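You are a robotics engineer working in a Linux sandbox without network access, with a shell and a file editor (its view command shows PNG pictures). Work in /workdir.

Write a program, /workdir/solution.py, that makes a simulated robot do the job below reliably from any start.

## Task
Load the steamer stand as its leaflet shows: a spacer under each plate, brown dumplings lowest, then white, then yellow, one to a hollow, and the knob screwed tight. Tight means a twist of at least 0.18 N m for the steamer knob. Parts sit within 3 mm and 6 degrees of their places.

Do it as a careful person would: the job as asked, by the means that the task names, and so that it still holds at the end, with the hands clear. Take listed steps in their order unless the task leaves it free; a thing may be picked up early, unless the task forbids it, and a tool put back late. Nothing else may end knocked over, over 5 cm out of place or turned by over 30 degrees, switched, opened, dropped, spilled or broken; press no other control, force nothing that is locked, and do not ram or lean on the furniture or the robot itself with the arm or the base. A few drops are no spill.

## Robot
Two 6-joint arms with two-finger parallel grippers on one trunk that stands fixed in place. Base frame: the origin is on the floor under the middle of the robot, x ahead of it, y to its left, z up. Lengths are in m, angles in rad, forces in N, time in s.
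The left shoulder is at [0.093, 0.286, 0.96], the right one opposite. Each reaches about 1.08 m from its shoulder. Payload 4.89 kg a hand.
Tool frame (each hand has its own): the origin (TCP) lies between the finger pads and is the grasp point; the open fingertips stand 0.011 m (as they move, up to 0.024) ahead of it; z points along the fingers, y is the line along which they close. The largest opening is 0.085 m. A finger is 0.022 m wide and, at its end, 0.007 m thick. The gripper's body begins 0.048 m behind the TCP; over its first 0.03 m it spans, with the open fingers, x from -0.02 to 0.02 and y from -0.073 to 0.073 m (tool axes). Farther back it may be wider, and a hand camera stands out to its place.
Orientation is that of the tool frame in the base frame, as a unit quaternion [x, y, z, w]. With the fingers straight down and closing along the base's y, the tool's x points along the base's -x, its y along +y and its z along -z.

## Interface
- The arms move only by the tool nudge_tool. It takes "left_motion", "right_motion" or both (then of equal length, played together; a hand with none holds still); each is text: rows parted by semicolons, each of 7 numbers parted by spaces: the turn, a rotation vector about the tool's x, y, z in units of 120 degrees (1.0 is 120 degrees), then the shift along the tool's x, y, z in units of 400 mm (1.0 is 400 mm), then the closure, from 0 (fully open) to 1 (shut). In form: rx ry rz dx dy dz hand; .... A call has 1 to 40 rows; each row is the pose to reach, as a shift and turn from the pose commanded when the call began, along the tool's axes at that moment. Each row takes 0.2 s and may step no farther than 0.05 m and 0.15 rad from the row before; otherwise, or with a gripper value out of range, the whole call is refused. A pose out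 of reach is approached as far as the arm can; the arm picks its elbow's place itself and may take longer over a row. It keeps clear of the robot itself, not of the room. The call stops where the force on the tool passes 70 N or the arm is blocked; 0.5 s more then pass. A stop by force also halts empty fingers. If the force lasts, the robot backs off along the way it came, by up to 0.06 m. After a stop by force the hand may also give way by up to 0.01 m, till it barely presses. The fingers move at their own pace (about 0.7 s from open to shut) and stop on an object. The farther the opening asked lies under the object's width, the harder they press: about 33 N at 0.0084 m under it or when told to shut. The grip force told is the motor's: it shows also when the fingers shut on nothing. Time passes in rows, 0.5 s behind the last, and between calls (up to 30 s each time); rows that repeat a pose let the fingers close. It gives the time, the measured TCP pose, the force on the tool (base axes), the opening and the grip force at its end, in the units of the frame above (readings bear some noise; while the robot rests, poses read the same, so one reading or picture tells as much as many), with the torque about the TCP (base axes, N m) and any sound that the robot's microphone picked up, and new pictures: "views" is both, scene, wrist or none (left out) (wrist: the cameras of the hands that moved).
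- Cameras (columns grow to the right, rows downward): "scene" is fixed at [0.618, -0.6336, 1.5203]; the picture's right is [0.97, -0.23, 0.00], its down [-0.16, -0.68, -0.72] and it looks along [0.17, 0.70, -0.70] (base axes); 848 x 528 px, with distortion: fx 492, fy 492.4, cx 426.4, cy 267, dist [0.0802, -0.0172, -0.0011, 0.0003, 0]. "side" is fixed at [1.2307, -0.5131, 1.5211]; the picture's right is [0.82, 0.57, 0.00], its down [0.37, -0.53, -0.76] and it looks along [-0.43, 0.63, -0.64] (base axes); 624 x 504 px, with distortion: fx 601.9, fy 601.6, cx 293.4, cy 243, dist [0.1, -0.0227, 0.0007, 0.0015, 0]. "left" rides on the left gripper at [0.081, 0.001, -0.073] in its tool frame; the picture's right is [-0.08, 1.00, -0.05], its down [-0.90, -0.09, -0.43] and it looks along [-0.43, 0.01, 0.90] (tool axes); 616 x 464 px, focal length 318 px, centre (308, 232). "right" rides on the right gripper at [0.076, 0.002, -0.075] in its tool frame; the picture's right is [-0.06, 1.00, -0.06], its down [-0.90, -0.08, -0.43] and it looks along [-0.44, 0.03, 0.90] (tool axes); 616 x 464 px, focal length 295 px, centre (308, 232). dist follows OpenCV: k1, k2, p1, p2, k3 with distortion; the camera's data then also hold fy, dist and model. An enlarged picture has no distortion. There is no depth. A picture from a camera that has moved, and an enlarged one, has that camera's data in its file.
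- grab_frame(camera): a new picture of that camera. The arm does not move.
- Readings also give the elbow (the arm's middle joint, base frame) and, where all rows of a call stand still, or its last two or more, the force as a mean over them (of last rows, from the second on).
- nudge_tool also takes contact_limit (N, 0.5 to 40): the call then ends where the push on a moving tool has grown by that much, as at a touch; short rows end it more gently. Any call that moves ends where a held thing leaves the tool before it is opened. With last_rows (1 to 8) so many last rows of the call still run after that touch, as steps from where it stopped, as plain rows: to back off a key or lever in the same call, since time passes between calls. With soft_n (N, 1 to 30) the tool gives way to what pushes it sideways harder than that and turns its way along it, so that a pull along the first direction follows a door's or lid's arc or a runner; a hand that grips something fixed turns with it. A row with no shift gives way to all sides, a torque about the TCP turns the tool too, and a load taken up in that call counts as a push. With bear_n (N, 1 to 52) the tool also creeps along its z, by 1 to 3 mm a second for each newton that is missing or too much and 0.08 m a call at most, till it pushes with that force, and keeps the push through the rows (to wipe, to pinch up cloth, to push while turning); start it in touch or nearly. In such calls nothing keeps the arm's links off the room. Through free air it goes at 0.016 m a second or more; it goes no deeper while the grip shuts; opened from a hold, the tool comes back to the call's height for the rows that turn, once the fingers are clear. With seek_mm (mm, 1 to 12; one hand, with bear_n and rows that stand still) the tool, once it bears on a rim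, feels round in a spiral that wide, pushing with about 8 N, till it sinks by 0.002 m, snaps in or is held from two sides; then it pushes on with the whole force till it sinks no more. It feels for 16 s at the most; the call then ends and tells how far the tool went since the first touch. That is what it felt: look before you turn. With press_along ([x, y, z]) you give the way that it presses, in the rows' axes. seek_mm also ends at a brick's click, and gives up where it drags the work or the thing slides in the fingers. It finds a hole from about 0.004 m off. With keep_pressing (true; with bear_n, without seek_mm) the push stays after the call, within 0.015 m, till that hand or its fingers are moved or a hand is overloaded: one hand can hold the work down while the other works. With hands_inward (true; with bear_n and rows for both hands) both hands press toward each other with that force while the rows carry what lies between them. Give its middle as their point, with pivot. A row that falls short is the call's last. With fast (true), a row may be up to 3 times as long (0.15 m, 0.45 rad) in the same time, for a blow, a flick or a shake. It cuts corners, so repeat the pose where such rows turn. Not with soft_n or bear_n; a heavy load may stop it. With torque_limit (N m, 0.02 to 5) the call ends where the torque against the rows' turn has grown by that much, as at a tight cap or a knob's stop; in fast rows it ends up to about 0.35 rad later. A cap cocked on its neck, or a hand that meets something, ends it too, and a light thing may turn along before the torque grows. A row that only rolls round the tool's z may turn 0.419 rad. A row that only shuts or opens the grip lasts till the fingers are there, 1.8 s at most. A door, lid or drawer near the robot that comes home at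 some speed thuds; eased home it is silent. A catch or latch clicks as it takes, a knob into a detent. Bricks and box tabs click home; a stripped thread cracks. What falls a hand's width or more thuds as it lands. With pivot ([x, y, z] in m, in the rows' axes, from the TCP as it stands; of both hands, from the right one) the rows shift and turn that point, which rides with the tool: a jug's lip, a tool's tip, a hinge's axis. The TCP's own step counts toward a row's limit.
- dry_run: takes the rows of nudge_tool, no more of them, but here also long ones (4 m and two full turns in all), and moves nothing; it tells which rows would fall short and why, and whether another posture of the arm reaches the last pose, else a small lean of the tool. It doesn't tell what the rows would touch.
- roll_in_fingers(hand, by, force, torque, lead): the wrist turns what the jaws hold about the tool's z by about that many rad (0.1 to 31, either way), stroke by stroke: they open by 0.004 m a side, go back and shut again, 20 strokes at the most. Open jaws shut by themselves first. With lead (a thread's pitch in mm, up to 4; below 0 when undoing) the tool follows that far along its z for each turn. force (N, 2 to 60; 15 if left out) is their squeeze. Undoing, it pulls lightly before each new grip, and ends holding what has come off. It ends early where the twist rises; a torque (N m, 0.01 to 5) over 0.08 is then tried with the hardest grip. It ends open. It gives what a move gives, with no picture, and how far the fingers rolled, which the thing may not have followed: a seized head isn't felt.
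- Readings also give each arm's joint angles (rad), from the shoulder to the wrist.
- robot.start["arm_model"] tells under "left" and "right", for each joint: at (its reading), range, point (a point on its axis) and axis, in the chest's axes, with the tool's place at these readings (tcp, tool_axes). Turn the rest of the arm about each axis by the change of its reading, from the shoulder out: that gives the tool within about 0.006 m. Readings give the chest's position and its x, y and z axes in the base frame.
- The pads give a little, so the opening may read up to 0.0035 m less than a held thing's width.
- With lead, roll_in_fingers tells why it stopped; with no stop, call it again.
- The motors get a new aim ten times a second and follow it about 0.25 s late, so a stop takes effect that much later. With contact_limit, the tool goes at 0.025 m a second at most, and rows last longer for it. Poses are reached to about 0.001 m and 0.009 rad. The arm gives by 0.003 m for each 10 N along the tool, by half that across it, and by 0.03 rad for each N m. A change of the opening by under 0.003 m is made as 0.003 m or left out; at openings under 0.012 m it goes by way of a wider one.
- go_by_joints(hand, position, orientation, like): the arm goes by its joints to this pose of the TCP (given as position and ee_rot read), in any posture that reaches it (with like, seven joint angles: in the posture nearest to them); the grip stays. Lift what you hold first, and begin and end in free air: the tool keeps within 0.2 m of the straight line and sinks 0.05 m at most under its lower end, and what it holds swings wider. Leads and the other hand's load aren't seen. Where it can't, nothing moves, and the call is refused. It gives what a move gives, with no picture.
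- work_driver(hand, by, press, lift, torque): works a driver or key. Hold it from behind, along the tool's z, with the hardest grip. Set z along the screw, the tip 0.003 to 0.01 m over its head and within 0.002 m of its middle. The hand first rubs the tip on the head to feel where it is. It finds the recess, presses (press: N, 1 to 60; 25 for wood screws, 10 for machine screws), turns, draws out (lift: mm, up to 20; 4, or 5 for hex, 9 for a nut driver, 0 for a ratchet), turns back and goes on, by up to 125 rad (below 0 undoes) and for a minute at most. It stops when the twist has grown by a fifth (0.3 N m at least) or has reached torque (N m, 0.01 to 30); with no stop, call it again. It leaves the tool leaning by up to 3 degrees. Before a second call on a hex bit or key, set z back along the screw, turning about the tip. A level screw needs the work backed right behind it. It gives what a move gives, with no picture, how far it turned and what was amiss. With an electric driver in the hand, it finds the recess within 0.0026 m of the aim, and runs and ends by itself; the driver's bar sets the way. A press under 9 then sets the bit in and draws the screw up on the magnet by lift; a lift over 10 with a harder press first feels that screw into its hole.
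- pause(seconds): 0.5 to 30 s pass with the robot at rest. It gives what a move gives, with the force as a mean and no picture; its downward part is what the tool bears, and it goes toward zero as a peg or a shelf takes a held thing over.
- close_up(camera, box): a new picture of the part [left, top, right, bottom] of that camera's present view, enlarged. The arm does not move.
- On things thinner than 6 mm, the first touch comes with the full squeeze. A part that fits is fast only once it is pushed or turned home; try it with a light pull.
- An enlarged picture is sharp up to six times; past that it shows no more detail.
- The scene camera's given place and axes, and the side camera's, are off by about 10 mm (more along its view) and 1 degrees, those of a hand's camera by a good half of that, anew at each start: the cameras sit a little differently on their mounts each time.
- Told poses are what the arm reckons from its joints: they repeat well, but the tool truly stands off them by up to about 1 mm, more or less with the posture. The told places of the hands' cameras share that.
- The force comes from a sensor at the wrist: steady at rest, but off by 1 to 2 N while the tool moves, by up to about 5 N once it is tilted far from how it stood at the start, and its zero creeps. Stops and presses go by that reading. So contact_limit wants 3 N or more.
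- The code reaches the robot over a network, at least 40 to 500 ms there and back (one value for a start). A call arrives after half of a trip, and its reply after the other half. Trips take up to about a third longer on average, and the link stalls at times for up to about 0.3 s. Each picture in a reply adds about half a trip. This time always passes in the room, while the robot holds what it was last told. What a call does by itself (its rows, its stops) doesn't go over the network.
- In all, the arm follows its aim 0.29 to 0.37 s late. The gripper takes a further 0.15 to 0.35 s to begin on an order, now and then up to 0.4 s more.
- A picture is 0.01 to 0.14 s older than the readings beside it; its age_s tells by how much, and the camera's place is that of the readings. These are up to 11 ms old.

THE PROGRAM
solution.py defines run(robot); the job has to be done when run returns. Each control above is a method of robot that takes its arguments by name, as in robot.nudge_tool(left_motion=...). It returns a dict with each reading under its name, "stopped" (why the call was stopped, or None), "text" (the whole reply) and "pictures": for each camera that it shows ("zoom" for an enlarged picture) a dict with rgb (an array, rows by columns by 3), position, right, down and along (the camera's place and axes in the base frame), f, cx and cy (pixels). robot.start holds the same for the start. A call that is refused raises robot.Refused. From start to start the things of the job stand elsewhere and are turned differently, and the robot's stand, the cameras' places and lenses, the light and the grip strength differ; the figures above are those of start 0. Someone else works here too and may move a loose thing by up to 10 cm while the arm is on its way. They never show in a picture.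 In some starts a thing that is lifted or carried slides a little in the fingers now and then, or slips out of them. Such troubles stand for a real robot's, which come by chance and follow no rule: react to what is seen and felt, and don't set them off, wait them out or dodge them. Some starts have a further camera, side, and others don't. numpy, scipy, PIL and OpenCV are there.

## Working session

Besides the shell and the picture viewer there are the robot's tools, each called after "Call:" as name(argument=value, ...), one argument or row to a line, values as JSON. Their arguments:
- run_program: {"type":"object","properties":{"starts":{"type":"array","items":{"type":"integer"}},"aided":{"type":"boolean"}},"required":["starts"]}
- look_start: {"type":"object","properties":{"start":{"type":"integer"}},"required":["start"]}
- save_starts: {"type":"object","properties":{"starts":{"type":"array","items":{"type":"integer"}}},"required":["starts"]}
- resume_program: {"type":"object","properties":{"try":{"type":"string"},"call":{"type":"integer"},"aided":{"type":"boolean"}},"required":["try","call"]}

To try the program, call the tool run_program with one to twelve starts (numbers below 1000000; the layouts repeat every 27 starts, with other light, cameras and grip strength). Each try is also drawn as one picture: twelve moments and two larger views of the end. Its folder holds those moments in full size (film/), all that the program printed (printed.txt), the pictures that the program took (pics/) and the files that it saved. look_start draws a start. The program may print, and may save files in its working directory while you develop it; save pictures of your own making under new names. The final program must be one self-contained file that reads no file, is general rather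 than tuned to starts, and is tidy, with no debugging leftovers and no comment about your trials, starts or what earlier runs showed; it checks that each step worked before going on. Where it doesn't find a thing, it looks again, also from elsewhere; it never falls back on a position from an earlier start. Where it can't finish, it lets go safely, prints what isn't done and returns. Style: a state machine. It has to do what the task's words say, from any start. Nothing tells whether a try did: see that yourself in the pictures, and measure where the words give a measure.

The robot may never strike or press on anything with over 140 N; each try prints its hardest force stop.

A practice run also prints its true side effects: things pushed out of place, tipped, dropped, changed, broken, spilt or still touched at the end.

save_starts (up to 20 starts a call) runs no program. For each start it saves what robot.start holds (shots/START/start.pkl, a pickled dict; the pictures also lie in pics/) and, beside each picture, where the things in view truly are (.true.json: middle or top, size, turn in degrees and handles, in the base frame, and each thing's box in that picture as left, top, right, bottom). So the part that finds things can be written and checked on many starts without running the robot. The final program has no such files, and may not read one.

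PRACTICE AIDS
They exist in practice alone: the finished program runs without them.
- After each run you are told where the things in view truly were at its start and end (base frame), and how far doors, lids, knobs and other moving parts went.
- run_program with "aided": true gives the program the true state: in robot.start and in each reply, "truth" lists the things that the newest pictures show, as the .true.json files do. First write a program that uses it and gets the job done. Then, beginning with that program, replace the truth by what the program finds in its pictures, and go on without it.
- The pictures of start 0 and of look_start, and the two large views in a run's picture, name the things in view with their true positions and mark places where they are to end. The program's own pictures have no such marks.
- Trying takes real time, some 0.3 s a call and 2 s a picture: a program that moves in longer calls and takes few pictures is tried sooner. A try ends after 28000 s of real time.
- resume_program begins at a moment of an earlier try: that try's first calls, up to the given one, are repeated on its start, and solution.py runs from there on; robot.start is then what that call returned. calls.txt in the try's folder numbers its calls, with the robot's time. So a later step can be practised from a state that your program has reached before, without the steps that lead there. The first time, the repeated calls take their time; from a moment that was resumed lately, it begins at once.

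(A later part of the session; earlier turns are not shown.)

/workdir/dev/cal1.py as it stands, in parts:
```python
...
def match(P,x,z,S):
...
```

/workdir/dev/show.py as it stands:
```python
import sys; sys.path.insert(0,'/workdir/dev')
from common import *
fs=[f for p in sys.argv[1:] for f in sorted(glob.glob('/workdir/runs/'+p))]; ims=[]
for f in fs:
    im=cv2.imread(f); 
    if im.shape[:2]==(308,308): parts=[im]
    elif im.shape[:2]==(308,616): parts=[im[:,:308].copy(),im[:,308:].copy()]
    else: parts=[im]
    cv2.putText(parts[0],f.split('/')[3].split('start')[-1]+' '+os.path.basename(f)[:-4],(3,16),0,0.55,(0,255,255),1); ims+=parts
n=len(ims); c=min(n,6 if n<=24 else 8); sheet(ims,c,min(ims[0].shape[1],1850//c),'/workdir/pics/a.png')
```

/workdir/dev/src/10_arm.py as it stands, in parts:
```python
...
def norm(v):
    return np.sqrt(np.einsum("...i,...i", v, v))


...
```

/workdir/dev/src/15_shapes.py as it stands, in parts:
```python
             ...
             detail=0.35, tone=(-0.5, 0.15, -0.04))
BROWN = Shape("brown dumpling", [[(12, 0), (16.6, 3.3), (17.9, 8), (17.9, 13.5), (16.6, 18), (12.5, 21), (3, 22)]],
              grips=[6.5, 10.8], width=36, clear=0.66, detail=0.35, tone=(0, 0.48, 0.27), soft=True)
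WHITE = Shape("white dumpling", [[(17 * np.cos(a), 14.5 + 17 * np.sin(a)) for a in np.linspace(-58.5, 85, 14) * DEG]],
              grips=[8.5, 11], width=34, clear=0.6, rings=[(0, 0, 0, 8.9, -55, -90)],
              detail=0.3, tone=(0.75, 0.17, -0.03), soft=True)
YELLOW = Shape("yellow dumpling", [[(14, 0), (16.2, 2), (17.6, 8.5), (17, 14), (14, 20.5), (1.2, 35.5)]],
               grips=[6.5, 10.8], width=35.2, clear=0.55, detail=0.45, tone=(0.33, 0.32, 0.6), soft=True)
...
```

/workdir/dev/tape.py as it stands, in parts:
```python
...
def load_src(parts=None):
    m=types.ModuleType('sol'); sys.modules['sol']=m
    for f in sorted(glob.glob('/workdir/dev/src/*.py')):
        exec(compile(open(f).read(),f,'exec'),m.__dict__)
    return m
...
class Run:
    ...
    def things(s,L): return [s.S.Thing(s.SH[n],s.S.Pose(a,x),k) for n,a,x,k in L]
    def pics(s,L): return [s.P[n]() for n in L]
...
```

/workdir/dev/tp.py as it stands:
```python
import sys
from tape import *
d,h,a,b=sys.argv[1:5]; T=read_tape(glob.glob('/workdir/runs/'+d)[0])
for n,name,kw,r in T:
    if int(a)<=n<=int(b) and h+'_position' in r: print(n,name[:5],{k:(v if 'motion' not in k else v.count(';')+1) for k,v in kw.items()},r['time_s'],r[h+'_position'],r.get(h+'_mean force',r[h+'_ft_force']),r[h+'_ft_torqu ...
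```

View /workdir/pics/a.png

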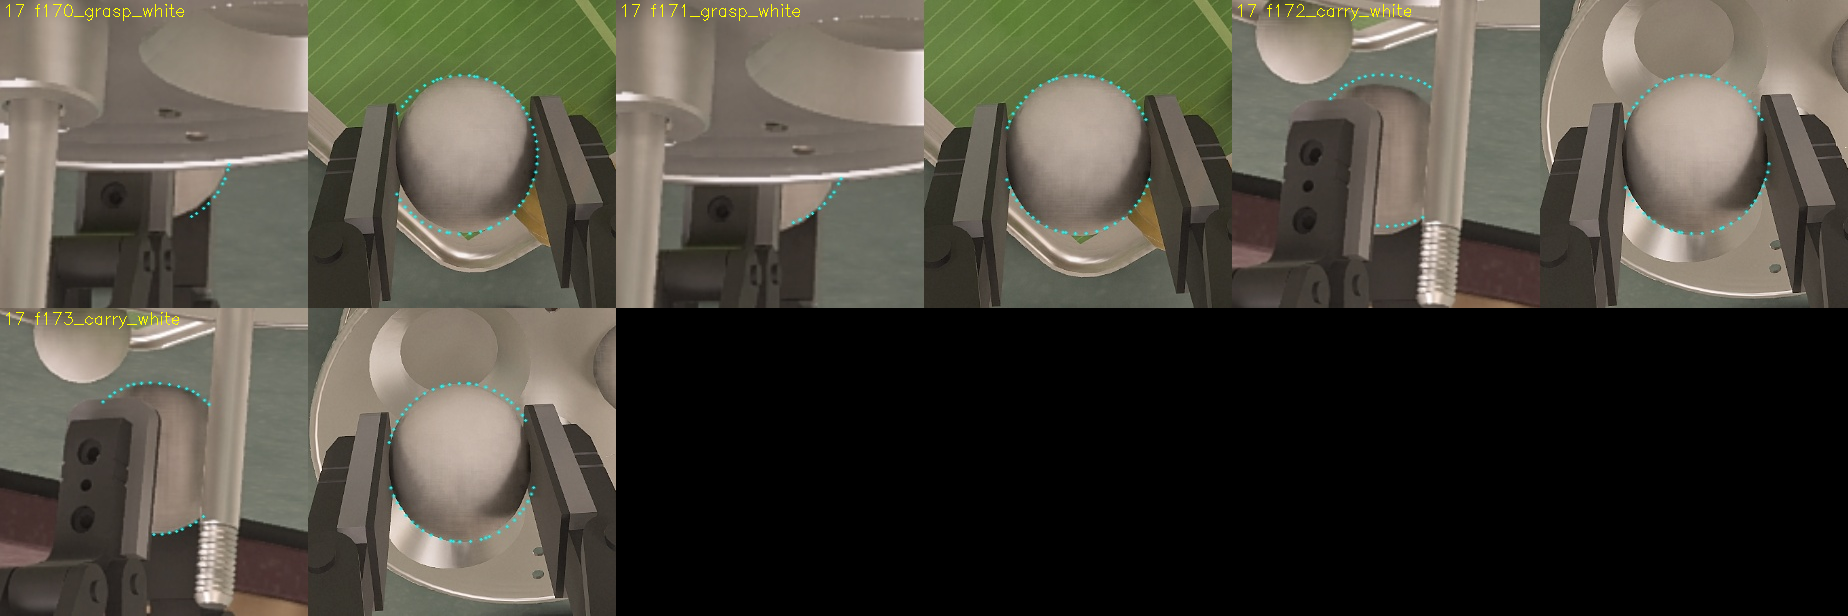

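```bash
cd /workdir/dev; cat ed.py; python - <<'E'
s=open('src/15_shapes.py').read()
s=s.replace("[[(12, 0), (16.6, 3.3), (17.9, 8), (17.9, 13.5), (16.6, 18), (12.5, 21), (3, 22)]]","[[(12, 0), (16.8, 3.3), (18.1, 8), (18.1, 13.6), (16.8, 18), (12.7, 21.2), (3, 22.2)]]")
s=s.replace("(17 * np.cos(a), 14.5 + 17 * np.sin(a)) for a in np.linspace(-58.5, 85, 14)","(16.8 * np.cos(a), 14.3 + 16.8 * np.sin(a)) for a in np.linspace(-58.3, 85, 14)")
s=s.replace("(16.2, 2), (17.6, 8.5), (17, 14), (14, 20.5)","(16.1, 2), (17.5, 8.5), (16.9, 14), (13.9, 20.5)")
open('src/15_shapes.py','w').write(s)
E
cat > t13.py <<'E'
from tape import *
S=load_src(); MM=1e-3; fb=S.finger_boxes
Rs=[Run(S,d) for d in sorted(glob.glob('/workdir/runs/028*'))]
for m in (0,4,7):
    S.finger_boxes=lambda g:np.r_[fb(g),fb(max(g-2*m*MM,0))]
    out={}
    for R in Rs:
        for k,f in R.fits.items():
            th=R.things(f['things'])[0]
            if f['state']=='grasp' and len(f['rows'])==6 and f['q']>0.5 and abs(f['rows']).max()<0.02 and th.shape is not S.STAND and th.shape is not S.PLATE:
                P=R.pics(f['pics']); O=R.things(f['others'])
                A=S.Fit([th],P,f['rows'],O); B=S.Fit([th],P,R.fits[k+1]['rows'],O)
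                out.setdefault(th.shape.name[:1],[]).append((A.quality,B.quality-A.quality,S.norm(A.thing.middle-th.middle)*1e3,S.norm(B.thing.middle-th.middle)*1e3))
    print('margin',m)
    for k,v in out.items(): v=np.array(v); print('  ',k,len(v),'q min %.2f med %.2f | dq max %.2f | shift %.1f/%.1f slid %.1f/%.1f'%(v[:,0].min(),np.median(v[:,0]),v[:,1].max(),np.median(v[:,2]),v[:,2].max(),np.median(v[:,3]),v[:,3].max()))
E
python t13.py
```

```text
class Ed:
    def __init__(s,f): s.f='/workdir/dev/'+f; s.s=open(s.f).read()
    def __enter__(s): return s
    def __exit__(s,t,*a):
        if t is None: open(s.f,'w').write(s.s)
    def rep(s,a,b):
        assert a in s.s,('missing',a); s.s=s.s.replace(a,b)
    def span(s,a,b,new):
        i=s.s.index(a); j=s.s.index(b,i+1) if b else len(s.s); s.s=s.s[:i]+new+s.s[j:]
margin 0
   k 48 q min 0.69 med 0.76 | dq max 0.01 | shift 0.4/1.1 slid 0.4/1.3
   s 19 q min 0.67 med 0.76 | dq max 0.01 | shift 0.4/1.6 slid 0.5/2.0
   b 25 q min 0.69 med 0.80 | dq max 0.09 | shift 0.7/1.4 slid 0.9/2.4
   w 24 q min 0.63 med 0.77 | dq max 0.04 | shift 0.8/1.9 slid 1.0/12.2
   y 25 q min 0.63 med 0.74 | dq max 0.14 | shift 0.8/1.4 slid 2.1/13.9
margin 4
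   k 48 q min 0.67 med 0.75 | dq max 0.01 | shift 0.4/1.2 slid 0.4/1.3
   s 19 q min 0.62 med 0.80 | dq max 0.14 | shift 0.4/1.5 slid 0.7/5.7
   b 25 q min 0.70 med 0.83 | dq max 0.04 | shift 0.7/1.2 slid 0.7/1.4
   w 24 q min 0.65 med 0.84 | dq max 0.10 | shift 0.6/1.7 slid 1.0/2.2
   y 25 q min 0.67 med 0.79 | dq max 0.10 | shift 0.8/1.2 slid 1.4/3.9
margin 7
   k 48 q min 0.72 med 0.75 | dq max 0.04 | shift 0.4/1.2 slid 0.4/1.5
   s 19 q min 0.64 med 0.80 | dq max 0.07 | shift 0.5/1.5 slid 0.9/9.7
   b 25 q min 0.72 med 0.81 | dq max 0.05 | shift 0.6/1.3 slid 0.7/1.3
   w 24 q min 0.65 med 0.87 | dq max 0.06 | shift 0.7/1.3 slid 1.0/2.1
   y 25 q min 0.65 med 0.81 | dq max 0.09 | shift 0.8/1.2 slid 1.7/3.7
```

```bash
cd /workdir/dev; ls; cat > t14.py <<'E'
import glob,re,pickle,sys,numpy as np
rows={}
for pat in sys.argv[1:]:
  for d in sorted(glob.glob('/workdir/runs/'+pat)):
    b=sorted(glob.glob(d+'/bench*'))
    if not b: continue
    k=pickle.load(open(b[0],'rb'))['scale']; cur=None
    for l in open(d+'/log.txt'):
        m=re.match(r'   (left|right) (\w+).*att \[ *\S+ +(\S+)',l)
        if m and 'cpu 0.0' not in l: cur=[m[2],round(float(m[3])/8)*8,[],[],d[-7:].split('t')[-1]]; rows.setdefault((cur[0],abs(cur[1])),[]).append(cur)
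        m=re.match(r'   gap (\S+) squeeze (\S+)',l)
        if m and cur: cur[2].append(float(m[1])-k*{'brown':36,'white':34,'yellow':35.2}.get(cur[0],0)); cur[3].append(float(m[2]))
for key in sorted(rows):
    if key[0] in('brown','white','yellow'):
        print(key,' '.join('%.1f:%.1f'%(g,f) for g,f in sorted((np.mean(c[2]),np.mean(c[3])) for c in rows[key] if c[2])))
E
python t14.py '02*'; for r in 018_start15 019_start15 019_start2 020_start2; do echo == $r; head -c 900 ../runs/$r/printed.txt; done
```

```text
build.sh
cache
cal006.pkl
cal006j.pkl
cal1.py
cal2.py
cal3.py
common.py
e1.py
e2.py
e3.py
e4.py
e5.py
e6.py
ed.py
geo.py
hook.py
hook2.py
lib0.py
show.py
sq.py
sq2.py
src
t1.py
t10.py
t11.py
t12.py
t13.py
t2.py
t3.py
t4.py
t5.py
t6.py
t7.py
t8.py
t9.py
tape.py
tp.py
tr.py
x1.py
x2.py
x3.py
x4.py
xs.py
('brown', 0) -2.0:1.0 -1.6:1.4 -1.5:1.0 -1.5:1.1 -1.5:1.2
('brown', 8) -2.3:1.0 -2.3:1.2 -2.3:0.9 -2.3:0.7 -2.2:0.8 -2.2:0.7 -2.2:0.9 -2.2:0.9 -2.2:1.5 -2.1:0.8 -2.1:0.9 -2.0:0.8 -2.0:1.1 -2.0:1.0 -2.0:1.4 -2.0:0.7 -1.9:0.4 -1.9:0.8 -1.9:0.9 -1.9:1.0 -1.9:0.7 -1.9:0.7 -1.9:1.1 -1.8:1.2 -1.8:0.5 -1.7:0.9 -1.7:1.0 -1.7:0.8 -1.7:0.5 -1.7:0.5 -1.7:0.5 -1.7:0.9 -1.6:0.7 -1.6:1.1 -1.6:0.6 -1.6:0.5 -1.6:0.9 -1.4:0.9 -1.4:1.2 -1.4:1.4 -1.4:1.2 -1.3:1.2 -1.3:1.0 -1.2:1.1
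('brown', 16) -9.5:11.7 -2.4:0.9 -2.0:0.5 -2.0:0.4
('brown', 24) -1.7:1.1
('brown', 32) -1.7:0.7 -1.7:0.7 -1.7:1.1 -1.7:0.5 -1.5:0.8 -1.5:1.1
('brown', 48) -2.0:0.7
('brown', 56) -1.7:0.4 -1.7:0.9 -1.4:0.6
('white', 0) -2.9:1.2 -2.8:1.4 -2.8:1.6 -2.7:1.1 -2.7:1.4 -2.7:0.6 -2.6:1.8 -2.6:1.1 -2.6:1.5 -2.6:1.6 -2.5:1.1 -2.5:1.2 -2.5:1.5 -2.5:1.3 -2.5:0.5 -2.5:1.5 -2.5:1.6 -2.5:1.0 -2.5:1.1 -2.5:1.0 -2.5:1.4 -2.5:1.4 -2.3:1.0 -2.3:1.5 -2.2:1.0 -2.2:1.1 -2.1:1.4 -2.1:1.2 -2.1:1.2 -2.1:1.4 -2.1:1.4 -1.8:0.8
('white', 8) -2.8:1.0 -2.7:1.5 -2.7:1.5 -2.5:1.1 -2.3:1.1 -2.3:1.1 -2.3:1.1 -2.3:1.5 -2.1:1.0 -2.1:1.0 -1.9:0.9 -1.9:1.5 -1.7:1.0 -1.7:0.5
('yellow', 0) -2.5:1.2 -2.3:0.7 -2.2:1.4 -2.1:0.9 -2.1:1.0 -2.1:1.0 -2.1:1.1 -2.1:1.1 -2.1:1.1 -2.1:1.1 -2.1:1.1 -2.1:1.2 -2.1:1.3 -1.9:1.2 -1.8:0.8 -1.8:1.4 -1.8:2.2 -1.7:0.4 -1.7:0.6 -1.7:0.6 -1.7:0.6 -1.7:0.6 -1.7:0.7 -1.7:0.7 -1.7:0.8 -1.7:0.8 -1.7:0.8 -1.7:0.8 -1.7:0.8 -1.7:0.8 -1.7:0.8 -1.7:0.9 -1.7:0.9 -1.7:1.0 -1.7:1.0 -1.7:1.0 -1.7:1.0 -1.7:1.0 -1.7:1.2 -1.7:1.3 -1.7:1.6 -1.7:1.7 -1.6:1.7 -1.6:1.4 -1.6:2.0 -1.5:0.4 -1.5:1.3 -1.5:1.0 -1.5:1.5 -1.5:2.0 -1.4:0.8 -1.4:1.3 -1.3:1.1 -1.3:1.4 -1.3:1.6 -1.1:1.2 -1.1:1.4 -1.1:1.3 -1.1:1.4 -1.0:0.6 -1.0:0.6
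('yellow', 8) -1.9:1.0 -1.7:1.1 -1.5:1.6 -1.4:1.3
('yellow', 16) -2.2:0.1 -2.2:0.4 -1.8:1.7 -1.8:0.1 -1.8:1.1 -1.5:0.9
== 018_start15
== 019_start15
== 019_start2
== 020_start2
[-0.  0.] [ -0.1  -0.2 -20.4]  [-0.2  0.8  0.4]
[-0.2 -0.8] [ -0.3  -0.4 -20.7]  [-0.1 -0.4  0.6]
[0.8 0.2] [ 1.   0.2 -9.4] ! [ 0.1 -0.5 -0.2]
[-0.6  0.5] [-1.7  0.8 -9.6] ! [-0.5  0.1 -0.2]
[ 0.  -1.5] [ -0.4  -1.5 -19.8]  [-0.   0.6 -1.3]
[1.2 0.9] [ 1.5  0.4 -9.5] ! [ 0.4 -0.2  0.6]
[-1.4  0.5] [ -1.    0.  -20.8]  [ 1.4 -1.4  1.6]
[ 0.5 -1.4] [ -0.4  -1.3 -20.7]  [ 0.1  0.3 -0.2]
[1.3 1.8] [ 0.5  1.9 -9.5] ! [0. 0. 0.]
[-2.2 -0. ] [ -1.4  -0.8 -20.6]  [-0.5  0.4  0. ]
[ 1.3 -1.8] [ 1.4 -2.3 -9.4] ! [ 0.8 -0.3  1.1]
seek [0.4 1.4] [ -0.7  -0.8 -79.2] stopped in row 3 (right hand): it sank and bears again, or is held from two sides; the commanded pose is now the measured one [0.  0.  0.6] 10
seek [-2.8 -1. ] [ -1.   -1.1 -79.1] stopped in row 3 (right hand): it sank and bears again, or is held from two sides; the commanded pose is now the measured one [-0.4  0.4  0. ] 10
seek [ 2.4 -1
```

```bash
cd /workdir/dev; cat sq2.py; cat x2.py | head -50; for r in 010_start15 011_start15 013_start1 014_start1 015_start15 016_start15 017_start15; do echo == $r; head -c 700 ../runs/$r/printed.txt; done
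```

```text
import sys,re
from tape import *
S=load_src()
for d in sorted(sum((glob.glob('/workdir/runs/'+p) for p in sys.argv[2:]),[])):
    R=Run(S,d); T={n:(name,kw,r) for n,name,kw,r in R.T}; L=open(d+'/log.txt').read().split('\n'); k_=R.b['scale']; print(d[-11:],'scale %.3f'%k_)
    for i,l in enumerate(L):
        m=re.match(r'   (left|right) (\w+)',l)
        if m: h,s=m.groups()
        if l.startswith('GRASP') and s in sys.argv[1]:
            n=int(l.split('#')[1].split()[0]); e=next(int(x.split('#')[1].split()[0]) for x in L[i:] if x.startswith(('CARRY','RECOVER')))
            w={'brown':36,'white':34,'yellow':35.2}[s]*k_
            f=R.fits[int(re.search(r'fit(\d+)',next(x for x in L[i:] if ' fit' in x)).group(1))]; t=R.things(f['out'])[0]; x=R.true(f,t)
            ks=[k for k in range(n+1,e+1) if h+'_finger_gap' in T[k][2]]; op=[k for k in ks if w-T[k][2][h+'_finger_gap']*1e3<-5][-1]
            if not x: continue
            R.body.readings=T[op][2]; a=getattr(R.body,h); P=a.pose(); ang=S.attitude_angles(P.axes)/S.DEG; rel=P.inverse().map(np.array(x['centre']))*1e3
            print('  ',s[0],n,'spin %4.0f lean %3.0f'%((x['yaw']-ang[0])%180,ang[1]),'rel',np.round(rel,1),'size',np.round(np.array(x['size'])*1e3/k_,1),' '.join('%.1f:%.1f%s'%(w-T[k][2][h+'_finger_gap']*1e3,T[k][2][h+'_finger_force'],'!'*bool(T[k][2]['stopped'])) for k in ks if k>op))

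def run(robot):
    _G['tap']=Tap(robot); _G['fits']=open('fits.pkl','wb'); J=Job(_G['tap']); arm=J.body.right; out=open('x.txt','w')
    def rows(gs):
        t0=J.body.readings['time_s']; s=J.body.call('nudge_tool',right_motion='; '.join('0 0 0 0 0 0 %.5f'%(1-g/85.2) for g in gs)); arm.opening=gs[-1]*MM
        return '%.1f:%.1f%s(%.1fs)'%(arm.gap()*1e3,arm.squeeze(),'!'*bool(s),J.body.readings['time_s']-t0)
    for end in (46,45,44,43,42,41):
        rows([50]); print('ramp to',end,rows(np.linspace(50,end,20)),rows([end]),file=out)
    rows([50]); rows([40]); print('small steps',*[rows([g]) for g in np.arange(39.6,35,-0.4)],file=out)
    rows([50]); rows([40]); print('small ramps',*[rows(np.linspace(g+1,g,5)) for g in np.arange(39,33,-1)],file=out)
    print('landing',*[rows([46]) and rows([g]) for g in (36,36,36,36,36,36,35.8,35.6,35.4,35.2,35)],file=out)
    print('landing short',*[rows([46]) and rows([g+3.3]) and rows([g]) for g in (36,36,36,36,36,36)],file=out)
    J.calibrate(); B=J.bench; J.keep_watch(J.body.left)
    for t in [t for t in B.loose if t.shape is BROWN][:3]:
        P=sorted(J.planner.picks(arm,t,loading_leans(t.shape),B.things([t])),key=lambda p:p[0])
        if not P: continue
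        J.errand=Errand(arm,t,P[0][1],[],False); J.travel(arm,J.errand.pick.shifted(HOVER*UP)); arm.set_opening(t.width+0.01)
        q,seen=B.identify(t,[arm.close_up(t.middle,0.035)],8*MM)
        J.follow(seen); pick=J.errand.pick; arm.move(pick,step=0.02,settle=1); w=t.width*1e3
        for sq in [2,2,2,2.5,2.5,2.5,3,3,3]:
            print('w %.1f sq'%w,sq,rows([w+4,*np.linspace(w+2,w-sq,16)]),rows([w-sq]*2),file=out); rows([w+10])
        arm.move(arm.aim().shifted(HOVER*UP))
== 010_start15
== 011_start15
carry: the left arm did not arrive (stopped in row 6 (left hand): the held thing left the tool; the commanded pose is now the measured one)
left to load: 6
== 013_start1
== 014_start1
== 015_start15
== 016_start15
== 017_start15
```

```bash
cd /workdir/dev; for r in 018_start15 019_start15 016_start15; do echo == $r; cut -c1-220 ../runs/$r/x.txt | head -14; done; grep -h "SQUEEZ\|pinch" ../runs/01[1-9]_start1*/solution.py | sort | uniq -c | sort -rn | head; python t14.py '01[1-4]*' | cut -c1-600
```

```text
== 018_start15
ramp to 46 47.3:0.1(4.7s) 47.3:0.1(0.8s)
ramp to 45 44.4:0.1(4.7s) 44.4:0.0(0.9s)
ramp to 44 44.1:0.0(4.7s) 44.1:0.0(0.9s)
ramp to 43 44.1:0.1(4.6s) 44.1:0.1(0.9s)
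ramp to 42 41.3:0.1(5.2s) 41.3:0.1(0.9s)
ramp to 41 41.3:0.0(4.6s) 41.3:0.0(0.9s)
small steps 39.9:0.1(0.9s) 39.9:0.1(0.9s) 39.9:0.1(0.8s) 39.9:0.1(0.9s) 37.1:0.0(1.5s) 37.1:0.0(0.9s) 37.1:0.0(0.9s) 37.1:0.0(0.8s) 37.1:0.0(0.9s) 37.1:0.0(0.9s) 37.1:0.0(0.8s) 33.9:0.1(1.5s)
small ramps 39.9:0.0(1.7s) 39.9:0.1(1.7s) 36.7:0.0(1.6s) 36.7:0.1(1.7s) 36.7:0.0(1.7s) 33.9:0.0(1.6s)
landing 36.0:0.0(1.3s) 36.0:0.2(1.3s) 36.0:0.1(1.3s) 36.0:0.1(1.4s) 36.0:0.1(1.3s) 36.0:0.0(1.3s) 36.0:0.1(1.2s) 36.0:0.1(1.3s) 34.7:0.1(1.4s) 34.7:0.1(1.3s) 34.7:0.1(1.1s)
landing short 36.0:0.0(1.5s) 36.0:0.1(1.5s) 36.0:0.1(1.5s) 36.0:0.1(1.5s) 36.0:0.0(1.5s) 35.7:0.0(1.4s)
w 35.3 sq 2 33.9:1.2(4.5s) 33.9:1.2(1.1s)
w 35.3 sq 2 33.9:0.4(4.2s) 33.9:0.6(1.1s)
w 35.3 sq 2 33.6:0.8(4.4s) 33.6:0.8(1.1s)
w 35.3 sq 2.5 33.9:2.7!(5.0s) 33.6:1.1(1.0s)
== 019_start15
b2.2 w0.0 -1.1:0.1 1.7:0.6 1.7:1.2 1.7:0.8 d2.3
b2.8 w0.0 -0.4:0.0 1.7:1.6 2.0:1.4 2.0:1.6 d2.3
b3.4 w0.0 0.0:0.2 2.0:1.3 2.0:1.4 2.0:0.9 d1.6
b2.2 w0.0 -0.7:0.1 1.7:1.0 1.7:1.0 1.7:0.8 d2.3
b2.8 w0.0 -0.4:0.0 2.0:1.1 2.0:1.9 2.0:1.5 d2.3
b3.4 w0.0 -0.4:0.9 2.0:1.6 2.0:0.9 2.0:1.4 d1.6
b2.2 w0.0 -0.7:0.1 1.7:0.9 1.7:1.3 1.7:0.9 d2.3
b2.8 w0.0 -0.4:0.2 2.0:1.5 2.0:1.0 2.0:1.0 d2.3
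b3.4 w0.0 0.0:0.6 2.0:1.2 2.0:1.6 2.0:1.3 d1.6
b2.2 w0.0 -0.7:0.0 1.7:0.8 1.7:0.5 1.7:1.3 d2.3
b2.8 w0.0 -0.4:0.1 2.0:1.2 2.0:1.3 2.0:1.8 d2.3
b3.4 w0.0 0.0:1.1 2.0:1.6 2.0:1.7 2.0:0.9 d1.6
--
b2.2 w0.0 -0.7:0.0 1.7:1.4 1.7:1.1 1.7:1.2 d2.3
== 016_start15
['stopped', 'text', 'every row is in reach', 'pictures']
40 ['2.8:6.6', '2.4:1.1'] 1.8999999999999915
53 ['2.4:2.2', '2.4:1.9'] 1.9000000000000057
66 ['2.8:1.7', '2.8:1.8'] 1.9000000000000057
79 ['-0.4:0.0', '2.8:1.8'] 1.8999999999999915
97 ['6.3:13.6', '2.8:1.5'] 1.8999999999999915
110 ['2.8:2.6', '2.8:1.6'] 1.8999999999999915
123 ['2.4:1.1', '2.4:1.4'] 2.0
136 ['2.8:1.8', '2.8:1.4'] 2.0999999999999943
154 ['3.5:2.3', '3.5:1.6'] 1.7999999999999972
167 ['2.4:0.9', '2.4:0.9'] 1.9000000000000057
180 ['2.8:1.6', '2.8:1.7'] 1.8999999999999773
193 ['2.8:1.6', '2.8:1.2'] 1.9000000000000057
211 ['2.4:1.0', '2.4:2.0'] 1.8999999999999773
     17         pinch = UP * (height + 0.011 * abs(np.sin(lean)) + bite * np.cos(lean))
     17         grip = Pose(pinch - axes[:, 2] * (fingertip(thing.width) - bite), axes)
     15 SOFT_SQUEEZES = 5.5 * MM, 8.6 * MM
     15         for squeeze in SOFT_SQUEEZES if thing.shape.soft else [thing.width]:
      2 SOFT_SQUEEZE = 3.6 * MM
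      2         arm.set_opening(thing.width - SOFT_SQUEEZE if thing.shape.soft else 0)
('brown', 0) -7.9:3.2 -5.1:2.0 -4.7:2.0
('brown', 8) -7.8:5.0 -7.5:5.1 -5.9:4.5 -5.1:2.2 -5.0:2.2 -4.9:3.0 -4.8:2.1 -4.7:2.2 -4.7:3.1 -4.5:2.5 -4.5:2.5 -4.3:3.3 -4.2:2.8 -3.5:0.1 -3.5:1.5 -3.5:1.7 -3.5:1.4 -3.5:1.4 -3.1:0.0 -3.1:0.9 -2.8:1.2
('brown', 16) -8.5:2.0 -4.8:2.3
('white', 0) -4.7:3.1 -4.7:3.3 -4.4:3.7 -4.1:2.9 -4.1:2.7 -4.1:2.7 -3.8:3.0 -3.0:2.4 -2.6:1.9
('white', 8) -4.4:3.0 -4.1:3.0 -4.1:3.3 -3.7:3.2 -3.0:1.8 -2.6:1.6
('yellow', 0) -4.3:4.3 -4.0:3.7 -4.0:4.1
('yellow', 16) -4.3:3.6
```

```bash
cd /workdir/dev; python tp.py 028_start11 right 422 430 | cut -c1-150; python tp.py 028_start11 right 510 516| cut -c1-150; python tp.py 028_start11 right 723 731| cut -c1-150; python sq2.py yellow 028_start11; grep -h "y" ../runs/019_start*/x.txt | grep ^y | head -24; python show.py '028_start11/f20[1-3]*' '028_start11/f23[4-5]*'
```

```text
423 nudge {'right_motion': 1} 729.7 [0.9752, -0.3308, 0.7678] [-1.02, -0.81, 0.91] [0.11, -0.09, 0.02] 0.0383 0.1
424 nudge {'right_motion': 1} 730.8 [0.9752, -0.3308, 0.7678] [-1.02, -0.79, 0.92] [0.13, -0.07, 0.03] 0.0383 0.1
425 nudge {'right_motion': 1} 731.9 [0.9752, -0.3308, 0.7678] [-1.01, -0.83, 0.88] [0.12, -0.09, 0.03] 0.0383 0.0
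426 nudge {'right_motion': 1} 733.6 [0.9752, -0.3308, 0.7679] [-1.02, -0.83, 0.95] [0.13, -0.09, 0.02] 0.0356 0.6
427 nudge {'right_motion': 5} 735.6 [0.9755, -0.3308, 0.793] [-0.8, -0.5, -0.2] [0.09, -0.11, 0.01] 0.0356 0.4
430 nudge {'right_motion': 18} 741.0 [0.8418, -0.0191, 0.9657] [-0.78, -0.74, 0.44] [0.15, -0.11, 0.02] 0.0353 0.1
511 nudge {'right_motion': 1} 889.7 [0.9642, -0.2088, 0.7681] [-1.38, -0.54, 1.02] [0.15, -0.12, 0.04] 0.0389 0.0
512 nudge {'right_motion': 1} 891.4 [0.9642, -0.2088, 0.7681] [-1.31, -0.59, 1.08] [0.15, -0.14, 0.05] 0.036 0.8
513 nudge {'right_motion': 5} 893.3 [0.9645, -0.2089, 0.793] [-1.1, -0.6, 0.3] [0.13, -0.15, 0.05] 0.036 0.0
514 nudge {'right_motion': 1} 894.4 [0.9645, -0.2089, 0.7928] [-1.15, -0.55, 0.26] [0.11, -0.17, 0.04] 0.036 0.0
515 nudge {'right_motion': 1} 895.5 [0.9645, -0.2089, 0.7928] [-1.13, -0.51, 0.22] [0.1, -0.15, 0.04] 0.036 0.2
516 nudge {'right_motion': 1} 896.5 [0.9645, -0.2089, 0.7928] [-1.15, -0.51, 0.21] [0.12, -0.14, 0.04] 0.036 0.0
724 nudge {'right_motion': 2} 1301.5 [0.9804, -0.2597, 0.7678] [-0.7, -1.2, 1.1] [0.16, -0.05, 0.06] 0.0475 0.0
725 nudge {'right_motion': 1} 1303.0 [0.9804, -0.2596, 0.7678] [-0.71, -1.16, 1.26] [0.18, -0.05, 0.06] 0.0389 0.0
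726 nudge {'right_motion': 1} 1304.0 [0.9804, -0.2596, 0.7678] [-0.7, -1.16, 1.23] [0.14, -0.06, 0.05] 0.0389 0.0
727 nudge {'right_motion': 1} 1305.1 [0.9804, -0.2596, 0.7678] [-0.73, -1.17, 1.22] [0.21, -0.02, 0.07] 0.0389 0.1
728 nudge {'right_motion': 1} 1306.8 [0.9804, -0.2596, 0.7678] [-0.73, -1.15, 1.18] [0.16, -0.11, 0.06] 0.036 0.5
729 nudge {'right_motion': 5} 1308.7 [0.9804, -0.2597, 0.7928] [-0.8, -1.1, 0.0] [0.16, -0.11, 0.04] 0.0356 0.1
730 nudge {'right_motion': 1} 1309.8 [0.9804, -0.2598, 0.7926] [-1.04, -1.11, 0.17] [0.16, -0.14, 0.04] 0.0356 0.2
731 nudge {'right_motion': 1} 1310.9 [0.9804, -0.2598, 0.7926] [-1.03, -1.14, 0.17] [0.16, -0.16, 0.03] 0.0356 0.1
028_start11 scale 1.073
   y 508 spin   66 lean  16 rel [ 0.3 -0.2 14.4] size [35.4 35.4 36.3] -1.1:0.0 1.8:0.8 1.8:0.0 1.8:0.0 1.8:0.2 1.8:0.0 1.8:0.1
   y 573 spin   51 lean  16 rel [-0.6  0.1 14.2] size [35.4 35.4 36.3] -0.5:0.0 -0.5:0.0 -0.5:0.1 -0.5:0.1 -0.5:0.0 2.2:1.0 2.2:0.7
   y 635 spin   51 lean  16 rel [-0.5 -0.4 14. ] size [35.4 35.4 36.3] -0.5:0.1 -0.5:0.1 -0.5:0.2 -0.5:0.1 -0.5:0.0 1.8:0.9 1.8:1.5
   y 697 spin   66 lean  16 rel [ 0.2  0.3 13.9] size [35.4 35.4 36.3] -0.5:0.1 -0.5:0.0 -0.5:0.0 -0.5:0.0 -0.5:0.0 1.8:1.3 1.8:1.0
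y2.2 w0.0 -0.1:0.1 1.3:1.8 1.3:2.2 1.3:1.4 d2.3
y2.8 w0.0 -0.1:0.1 1.3:1.1 1.3:1.3 1.3:1.6 d2.0
y3.4 w0.0 -0.1:0.4 1.7:2.0 1.7:1.1 1.7:1.8 d1.6
y2.2 w0.0 -1.1:0.0 1.3:1.3 1.3:0.5 1.3:1.5 d2.3
y2.8 w0.0 -0.7:0.0 1.7:1.8 1.7:1.3 1.7:1.5 d1.6
y3.4 w0.0 0.7:1.2 2.1:2.1 3.1:0.6! 2.1:1.7 d2.6
y2.2 w0.0 -1.1:0.1 1.0:1.4 1.3:1.0 1.3:1.5 d2.3
y2.8 w0.0 -0.7:0.1 1.3:1.2 1.3:1.7 1.3:1.5 d1.6
y3.4 w0.0 0.3:0.9 2.1:2.3 2.1:2.8 2.1:2.1 d2.6
y2.2 w0.0 -0.7:0.2 1.3:1.8 1.3:1.8 1.3:1.4 d2.3
y2.8 w0.0 -0.7:0.5 1.0:1.4 1.0:1.2 1.0:1.4 d2.0
y3.4 w0.0 -0.1:0.7 1.7:2.5 1.7:1.7 1.7:2.7 d1.6
y2.2 w0.0 -1.0:0.1 1.5:1.0 1.5:0.8 1.5:1.0 d1.6
y2.8 w0.0 -0.5:0.1 1.8:1.4 1.8:1.7 1.8:1.2 d2.0
y3.4 w0.0 0.4:0.3 1.8:0.1! 1.8:0.6 1.8:0.3 d1.6
y2.2 w0.0 -1.0:0.1 1.5:0.5 1.5:0.1 1.5:0.0 d1.6
y2.8 w0.0 -0.2:0.0 2.3:1.0 2.3:0.9 2.3:1.3 d2.0
y3.4 w0.0 0.7:0.0 3.2:1.0 3.2:1.4 3.2:1.1 d2.0
y2.2 w0.0 -1.0:0.0 1.8:1.0 1.5:1.5 1.5:1.3 d2.0
y2.8 w0.0 -0.2:0.1 1.5:0.6! 1.2:0.1! 1.2:0.8 d2.0
y3.4 w0.0 0.4:0.4 1.8:1.1 1.8:1.4 1.8:1.6 d2.0
y2.2 w0.0 -1.0:0.2 1.5:0.8 1.5:0.7 1.5:0.7 d2.0
y2.8 w0.0 -0.2:0.1 2.3:1.4 2.3:1.2 2.3:0.8 d2.0
y3.4 w0.0 0.4:0.9 3.5:2.3 3.5:2.9 3.5:2.8 d1.6
```

View /workdir/pics/a.png

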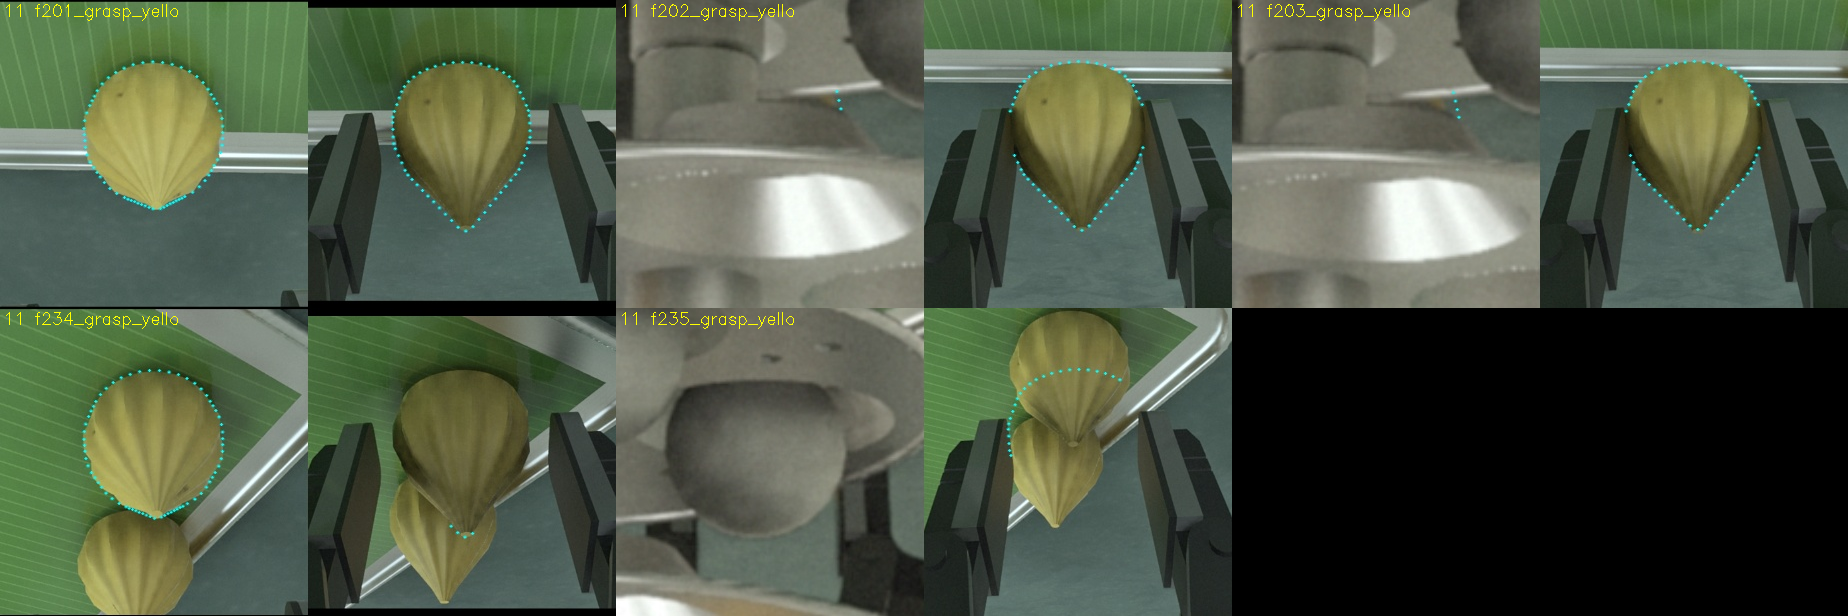

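```bash
cd /workdir/runs; sed -n '779,788p' 023_start22/log.txt | cut -c1-160;  sed -n '789,853p' 023_start22/log.txt | grep plate | cut -c1-160; for r in 023_start15 023_start4; do grep -n "plate is not in" $r/log.txt | while IFS=: read n rest; do sed -n "$((n-7)),$((n))p" $r/log.txt | cut -c1-160; done; done; cd ../dev; python show.py '023_start22/f*grasp_plate*'
```

```text
APPROACH  #695 t=1329.5
  fit566 plate q=0.68 at [0.7672 0.1281 0.7584] moved [ 0.7 -0.2  0. ] tilt 0.0 truth: d=[ 0.2 -0.9  0.4] tilt=0
GRASP  #699 t=1341.9
  fit567 plate q=0.64 at [0.7673 0.128  0.7584] moved [ 0.1 -0.1  0. ] tilt 0.0 truth: d=[ 0.3 -1.   0.4] tilt=0
  fit568 plate q=0.31 at [0.7663 0.1292 0.7826] moved [-1.3  0.6  0.3] tilt 0.7 truth: d=[0.3 0.2 0.6] tilt=1
  fit569 plate q=0.32 at [0.7662 0.1295 0.7828] moved [-1.4  0.8  0.4] tilt 0.9 truth: d=[0.2 0.5 0.8] tilt=1
  !! Setback('the plate is not seen in the fingers')
RECOVER  #705 t=1348.8
PUT_BACK  #705 t=1348.8
RECOVER  #709 t=1355.9
  fit581 plate q=0.19 at [ 0.7593 -0.0768  0.8418] moved [ 7.8 -1.3 -0. ] tilt 0.0 
  fit582 plate q=0.67 at [0.7667 0.1281 0.7584] moved [ 0.2 -0.4  0. ] tilt 0.0 truth: d=[-0.3  0.1  0.4] tilt=0
  fit583 plate q=0.69 at [0.9971 0.1817 0.7584] moved [-0.4  0.7  0. ] tilt 0.0 truth: d=[ 0.1 -0.3  0.4] tilt=0
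  fit620 plate q=0.22 at [ 0.7486 -0.0815  0.8418] moved [-2.9 -6.  -0. ] tilt 0.0 
  fit624 plate q=0.64 at [0.7667 0.128  0.7584] moved [-0.1 -0.1  0. ] tilt 0.0 truth: d=[-0.3 -0.   0.4] tilt=0
  fit625 plate q=0.66 at [0.7667 0.128  0.7587] moved [-0.1 -0.1  0.3] tilt 0.1 truth: d=[-0.3 -0.   0.7] tilt=0
  fit626 plate q=0.66 at [0.7667 0.128  0.7587] moved [-0. -0.  0.] tilt 0.1 truth: d=[-0.3 -0.   0.7] tilt=0
  fit627 plate q=0.70 at [0.7672 0.1281 0.753 ] moved [ 0.5  0.2 -0. ] tilt 179.1 truth: d=[ 0.2  0.1 -5. ] tilt=0
   left plate [0.997 0.182 0.758] att [19. 38.  0.] load cpu 0.1
APPROACH  #1305 t=2279.9
  fit912 plate q=0.71 at [0.6957 0.2551 0.7627] moved [ 0.6  0.1 -0. ] tilt 0.4 truth: d=[ 0.7  0.1 -0.3] tilt=0
GRASP  #1308 t=2284.2
  fit913 plate q=0.70 at [0.6957 0.2552 0.7627] moved [-0.   0.1 -0. ] tilt 0.7 truth: d=[ 0.7  0.2 -0.3] tilt=0
   #1312 nudge_tool t=2291.4: stopped in row 5 (left hand): the held thing left the tool
  fit914 plate q=0.22 at [0.6961 0.2555 0.7884] moved [0.7 0.5 0.3] tilt 1.3 truth: d=[ 1.1  0.5 25.4] tilt=0
  fit915 plate q=0.21 at [0.6922 0.2554 0.7846] moved [-3.3  0.3 -3.5] tilt 5.5 truth: d=[-2.8  0.4 21.6] tilt=0
  !! Setback('the plate is not in the fingers')
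APPROACH  #280 t=459.0
  fit165 plate q=0.71 at [0.8054 0.2752 0.7618] moved [0.8 0.2 0. ] tilt 0.0 truth: d=[ 0.4  0.2 -0.2] tilt=0
GRASP  #284 t=471.6
  fit166 plate q=0.58 at [0.8055 0.2752 0.7618] moved [0.1 0.  0. ] tilt 0.0 truth: d=[ 0.5  0.2 -0.2] tilt=0
   #289 nudge_tool t=479.6: stopped in row 5 (left hand): the held thing left the tool
  fit167 plate q=0.22 at [0.8052 0.2749 0.7866] moved [-0.5 -0.1  0.5] tilt 0.6 truth: d=[ 0.2 -0.1 24.6] tilt=0
  fit168 plate q=0.36 at [0.8052 0.2748 0.7622] moved [ -0.6  -0.2 -23.9] tilt 0.2 truth: d=[ 0.2 -0.2  0.2] tilt=0
  !! Setback('the plate is not in the fingers')
```

View /workdir/pics/a.png

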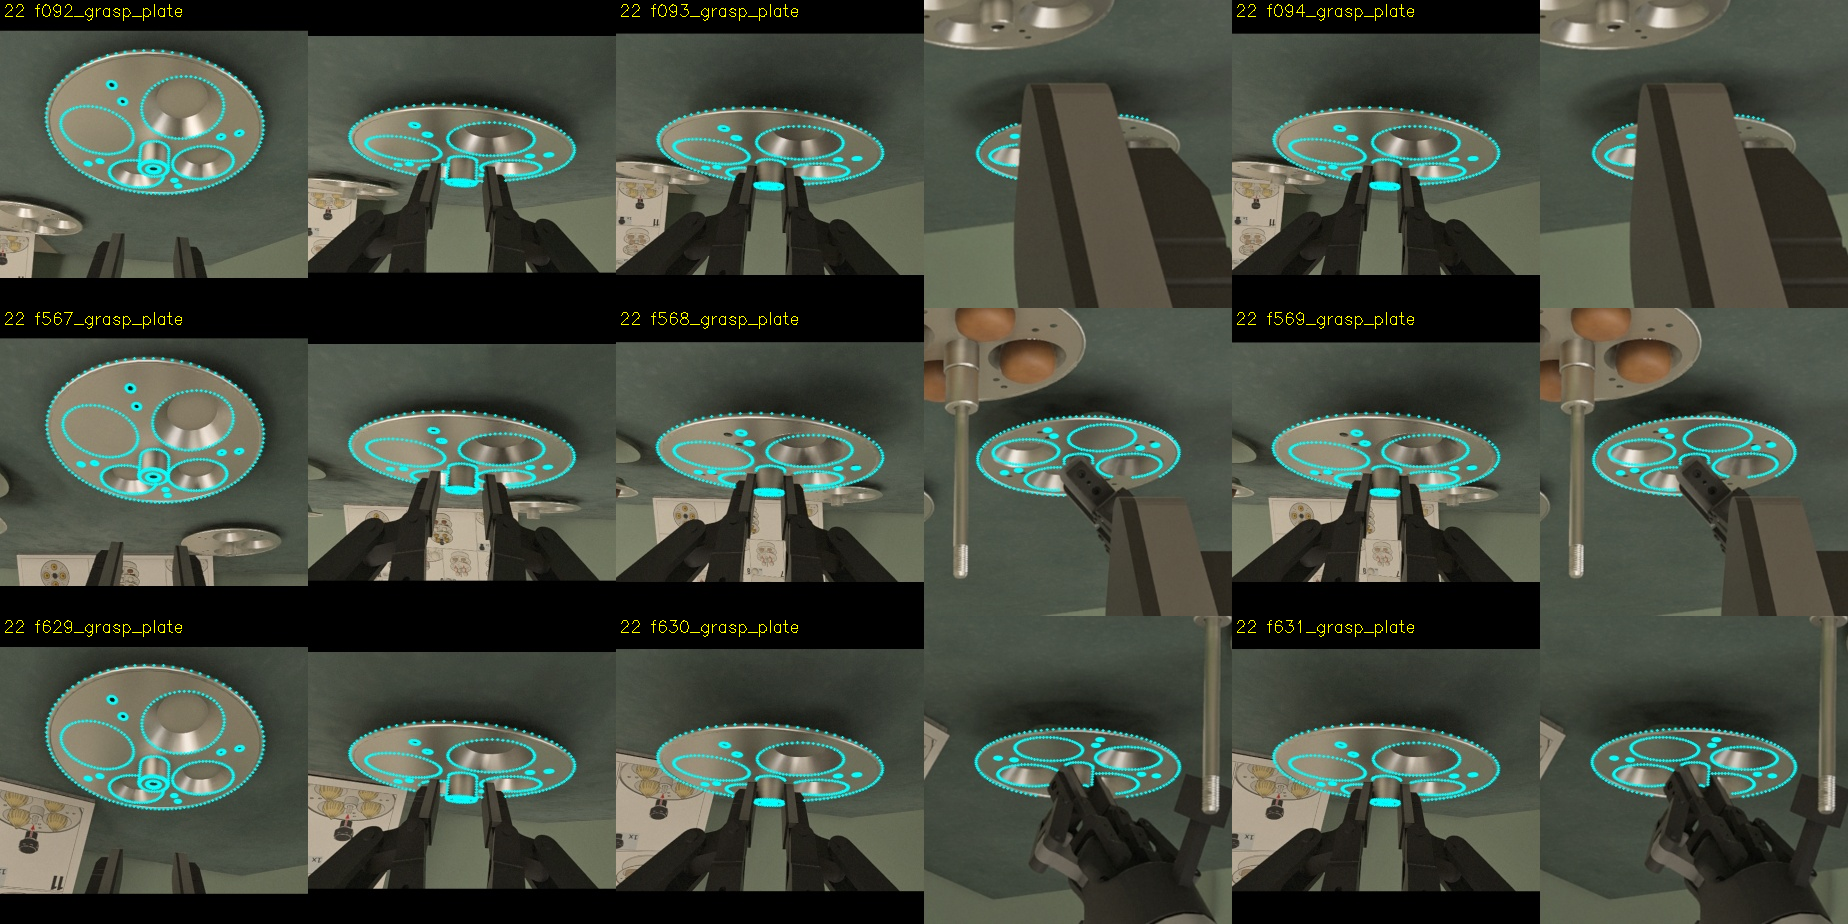

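```bash
cd /workdir/dev; python tp.py 023_start4 left 285 292 | cut -c1-170; python tp.py 023_start15 left 1309 1314 | cut -c1-170; cd ../runs; for f in 0[01]*/log.txt 02[238]*/log.txt; do awk -v f=$f '/^   (left|right) /{t=$2} /^[A-Z_]+  #/{s=$1} /INJECTED/{inj=1} /^SURVEY/{inj=0} /left the tool|thud/{ if(!inj){sub(/.*t=[0-9.]+: /,""); print substr(f,1,11),t,s,substr($0,1,40)}}' $f; done | uniq | grep -v "GRASP stopped in row 1 " | head -40
```

```text
285 nudge {'contact_limit': 4, 'left_motion': 13} 475.1 [0.7957, 0.2751, 0.7869] [-3.1, 0.5, 0.0] [-0.07, -0.37, -0.04] 0.0303 0.0
287 nudge {'left_motion': 2} 476.4 [0.7966, 0.2745, 0.7871] [-3.3, 0.1, -0.4] [-0.04, -0.42, -0.01] 0.0303 0.0
288 nudge {'left_motion': 2} 477.9 [0.7966, 0.2746, 0.7871] [-3.1, 0.18, -0.25] [0.01, -0.43, -0.02] 0.0195 36.6
289 nudge {'left_motion': 5} 479.6 [0.7967, 0.2749, 0.8125] [-2.8, -0.7, -1.0] [0.06, -0.42, 0.06] 0.0 26.6
290 nudge {'left_motion': 2} 480.7 [0.7968, 0.2749, 0.8114] [-2.9, -0.7, -0.6] [0.06, -0.41, 0.07] 0.0 27.0
1309 nudge {'contact_limit': 4, 'left_motion': 13} 2287.7 [0.6958, 0.2551, 0.7856] [0.1, 0.7, 0.7] [-0.06, -0.02, -0.01] 0.0318 0.0
1311 nudge {'left_motion': 2} 2289.9 [0.6958, 0.2551, 0.7858] [0.24, 0.92, 0.68] [-0.15, 0.03, 0.0] 0.0217 21.9
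1312 nudge {'left_motion': 5} 2291.4 [0.6957, 0.2551, 0.811] [0.4, 0.9, 0.1] [-0.11, 0.04, -0.03] 0.0 17.0
1313 nudge {'left_motion': 2} 2292.5 [0.6956, 0.2552, 0.811] [0.4, 1.2, -0.1] [-0.14, 0.03, -0.02] 0.0 16.9
005_start6/    u2 ask 0.0350 t 132.3 p [0.9293, -0.132
005_start6/    u3 ask 0.0340 t 136.7 p [0.9293, -0.132
009_start15 spacer WITHDRAW heard: thud, thud
009_start17 spacer WITHDRAW heard: thud, thud, thud, thud
009_start24 spacer WITHDRAW heard: thud, thud, thud, thud
011_start15 brown GRASP stopped in row 4 (right hand): the held 
011_start15 plate CARRY heard: thud | stopped in row 6 (left han
011_start15 plate CARRY   !! Setback('the left arm did not arriv
012_start1/ brown GRASP stopped in row 2 (right hand): the held 
012_start1/ brown CARRY heard: thud | stopped in row 12 (right h
012_start1/ brown CARRY   !! Setback('the right arm did not arri
012_start15 brown GRASP stopped in row 2 (right hand): the held 
012_start15 white GRASP stopped in row 2 (right hand): the held 
012_start17 brown GRASP stopped in row 2 (right hand): the held 
012_start2/ brown GRASP stopped in row 2 (right hand): the held 
012_start24 brown GRASP stopped in row 2 (right hand): the held 
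013_start1/  CALIBRATE stopped in row 1 (right hand): the held 
013_start17  CALIBRATE stopped in row 1 (right hand): the held 
014_start1/  CALIBRATE stopped in row 1 (right hand): the held 
014_start1/  CALIBRATE stopped in row 6 (right hand): the held 
014_start1/  CALIBRATE stopped in row 1 (right hand): the held 
014_start17  CALIBRATE stopped in row 1 (right hand): the held 
014_start2/  CALIBRATE stopped in row 1 (right hand): the held 
014_start7/  CALIBRATE stopped in row 1 (right hand): the held 
014_start7/  CALIBRATE stopped in row 6 (right hand): the held 
014_start7/  CALIBRATE stopped in row 1 (right hand): the held 
015_start15  CALIBRATE stopped in row 2 (right hand): the held 
015_start15  CALIBRATE stopped in row 1 (right hand): the held 
015_start15  CALIBRATE stopped in row 2 (right hand): the held 
015_start15  CALIBRATE stopped in row 1 (right hand): the held 
015_start15  CALIBRATE stopped in row 2 (right hand): the held 
015_start15  CALIBRATE stopped in row 1 (right hand): the held 
015_start15  CALIBRATE stopped in row 2 (right hand): the held 
015_start17  CALIBRATE stopped in row 2 (right hand): the held 
015_start2/  CALIBRATE stopped in row 2 (right hand): the held 
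017_start15  CALIBRATE stopped in row 2 (right hand): the held 
017_start17  CALIBRATE stopped in row 2 (right hand): the held 
017_start2/  CALIBRATE stopped in row 2 (right hand): the held 
018_start15  CALIBRATE stopped in row 17 (right hand): the held
019_start15  CALIBRATE stopped in row 1 (right hand): the held 
```

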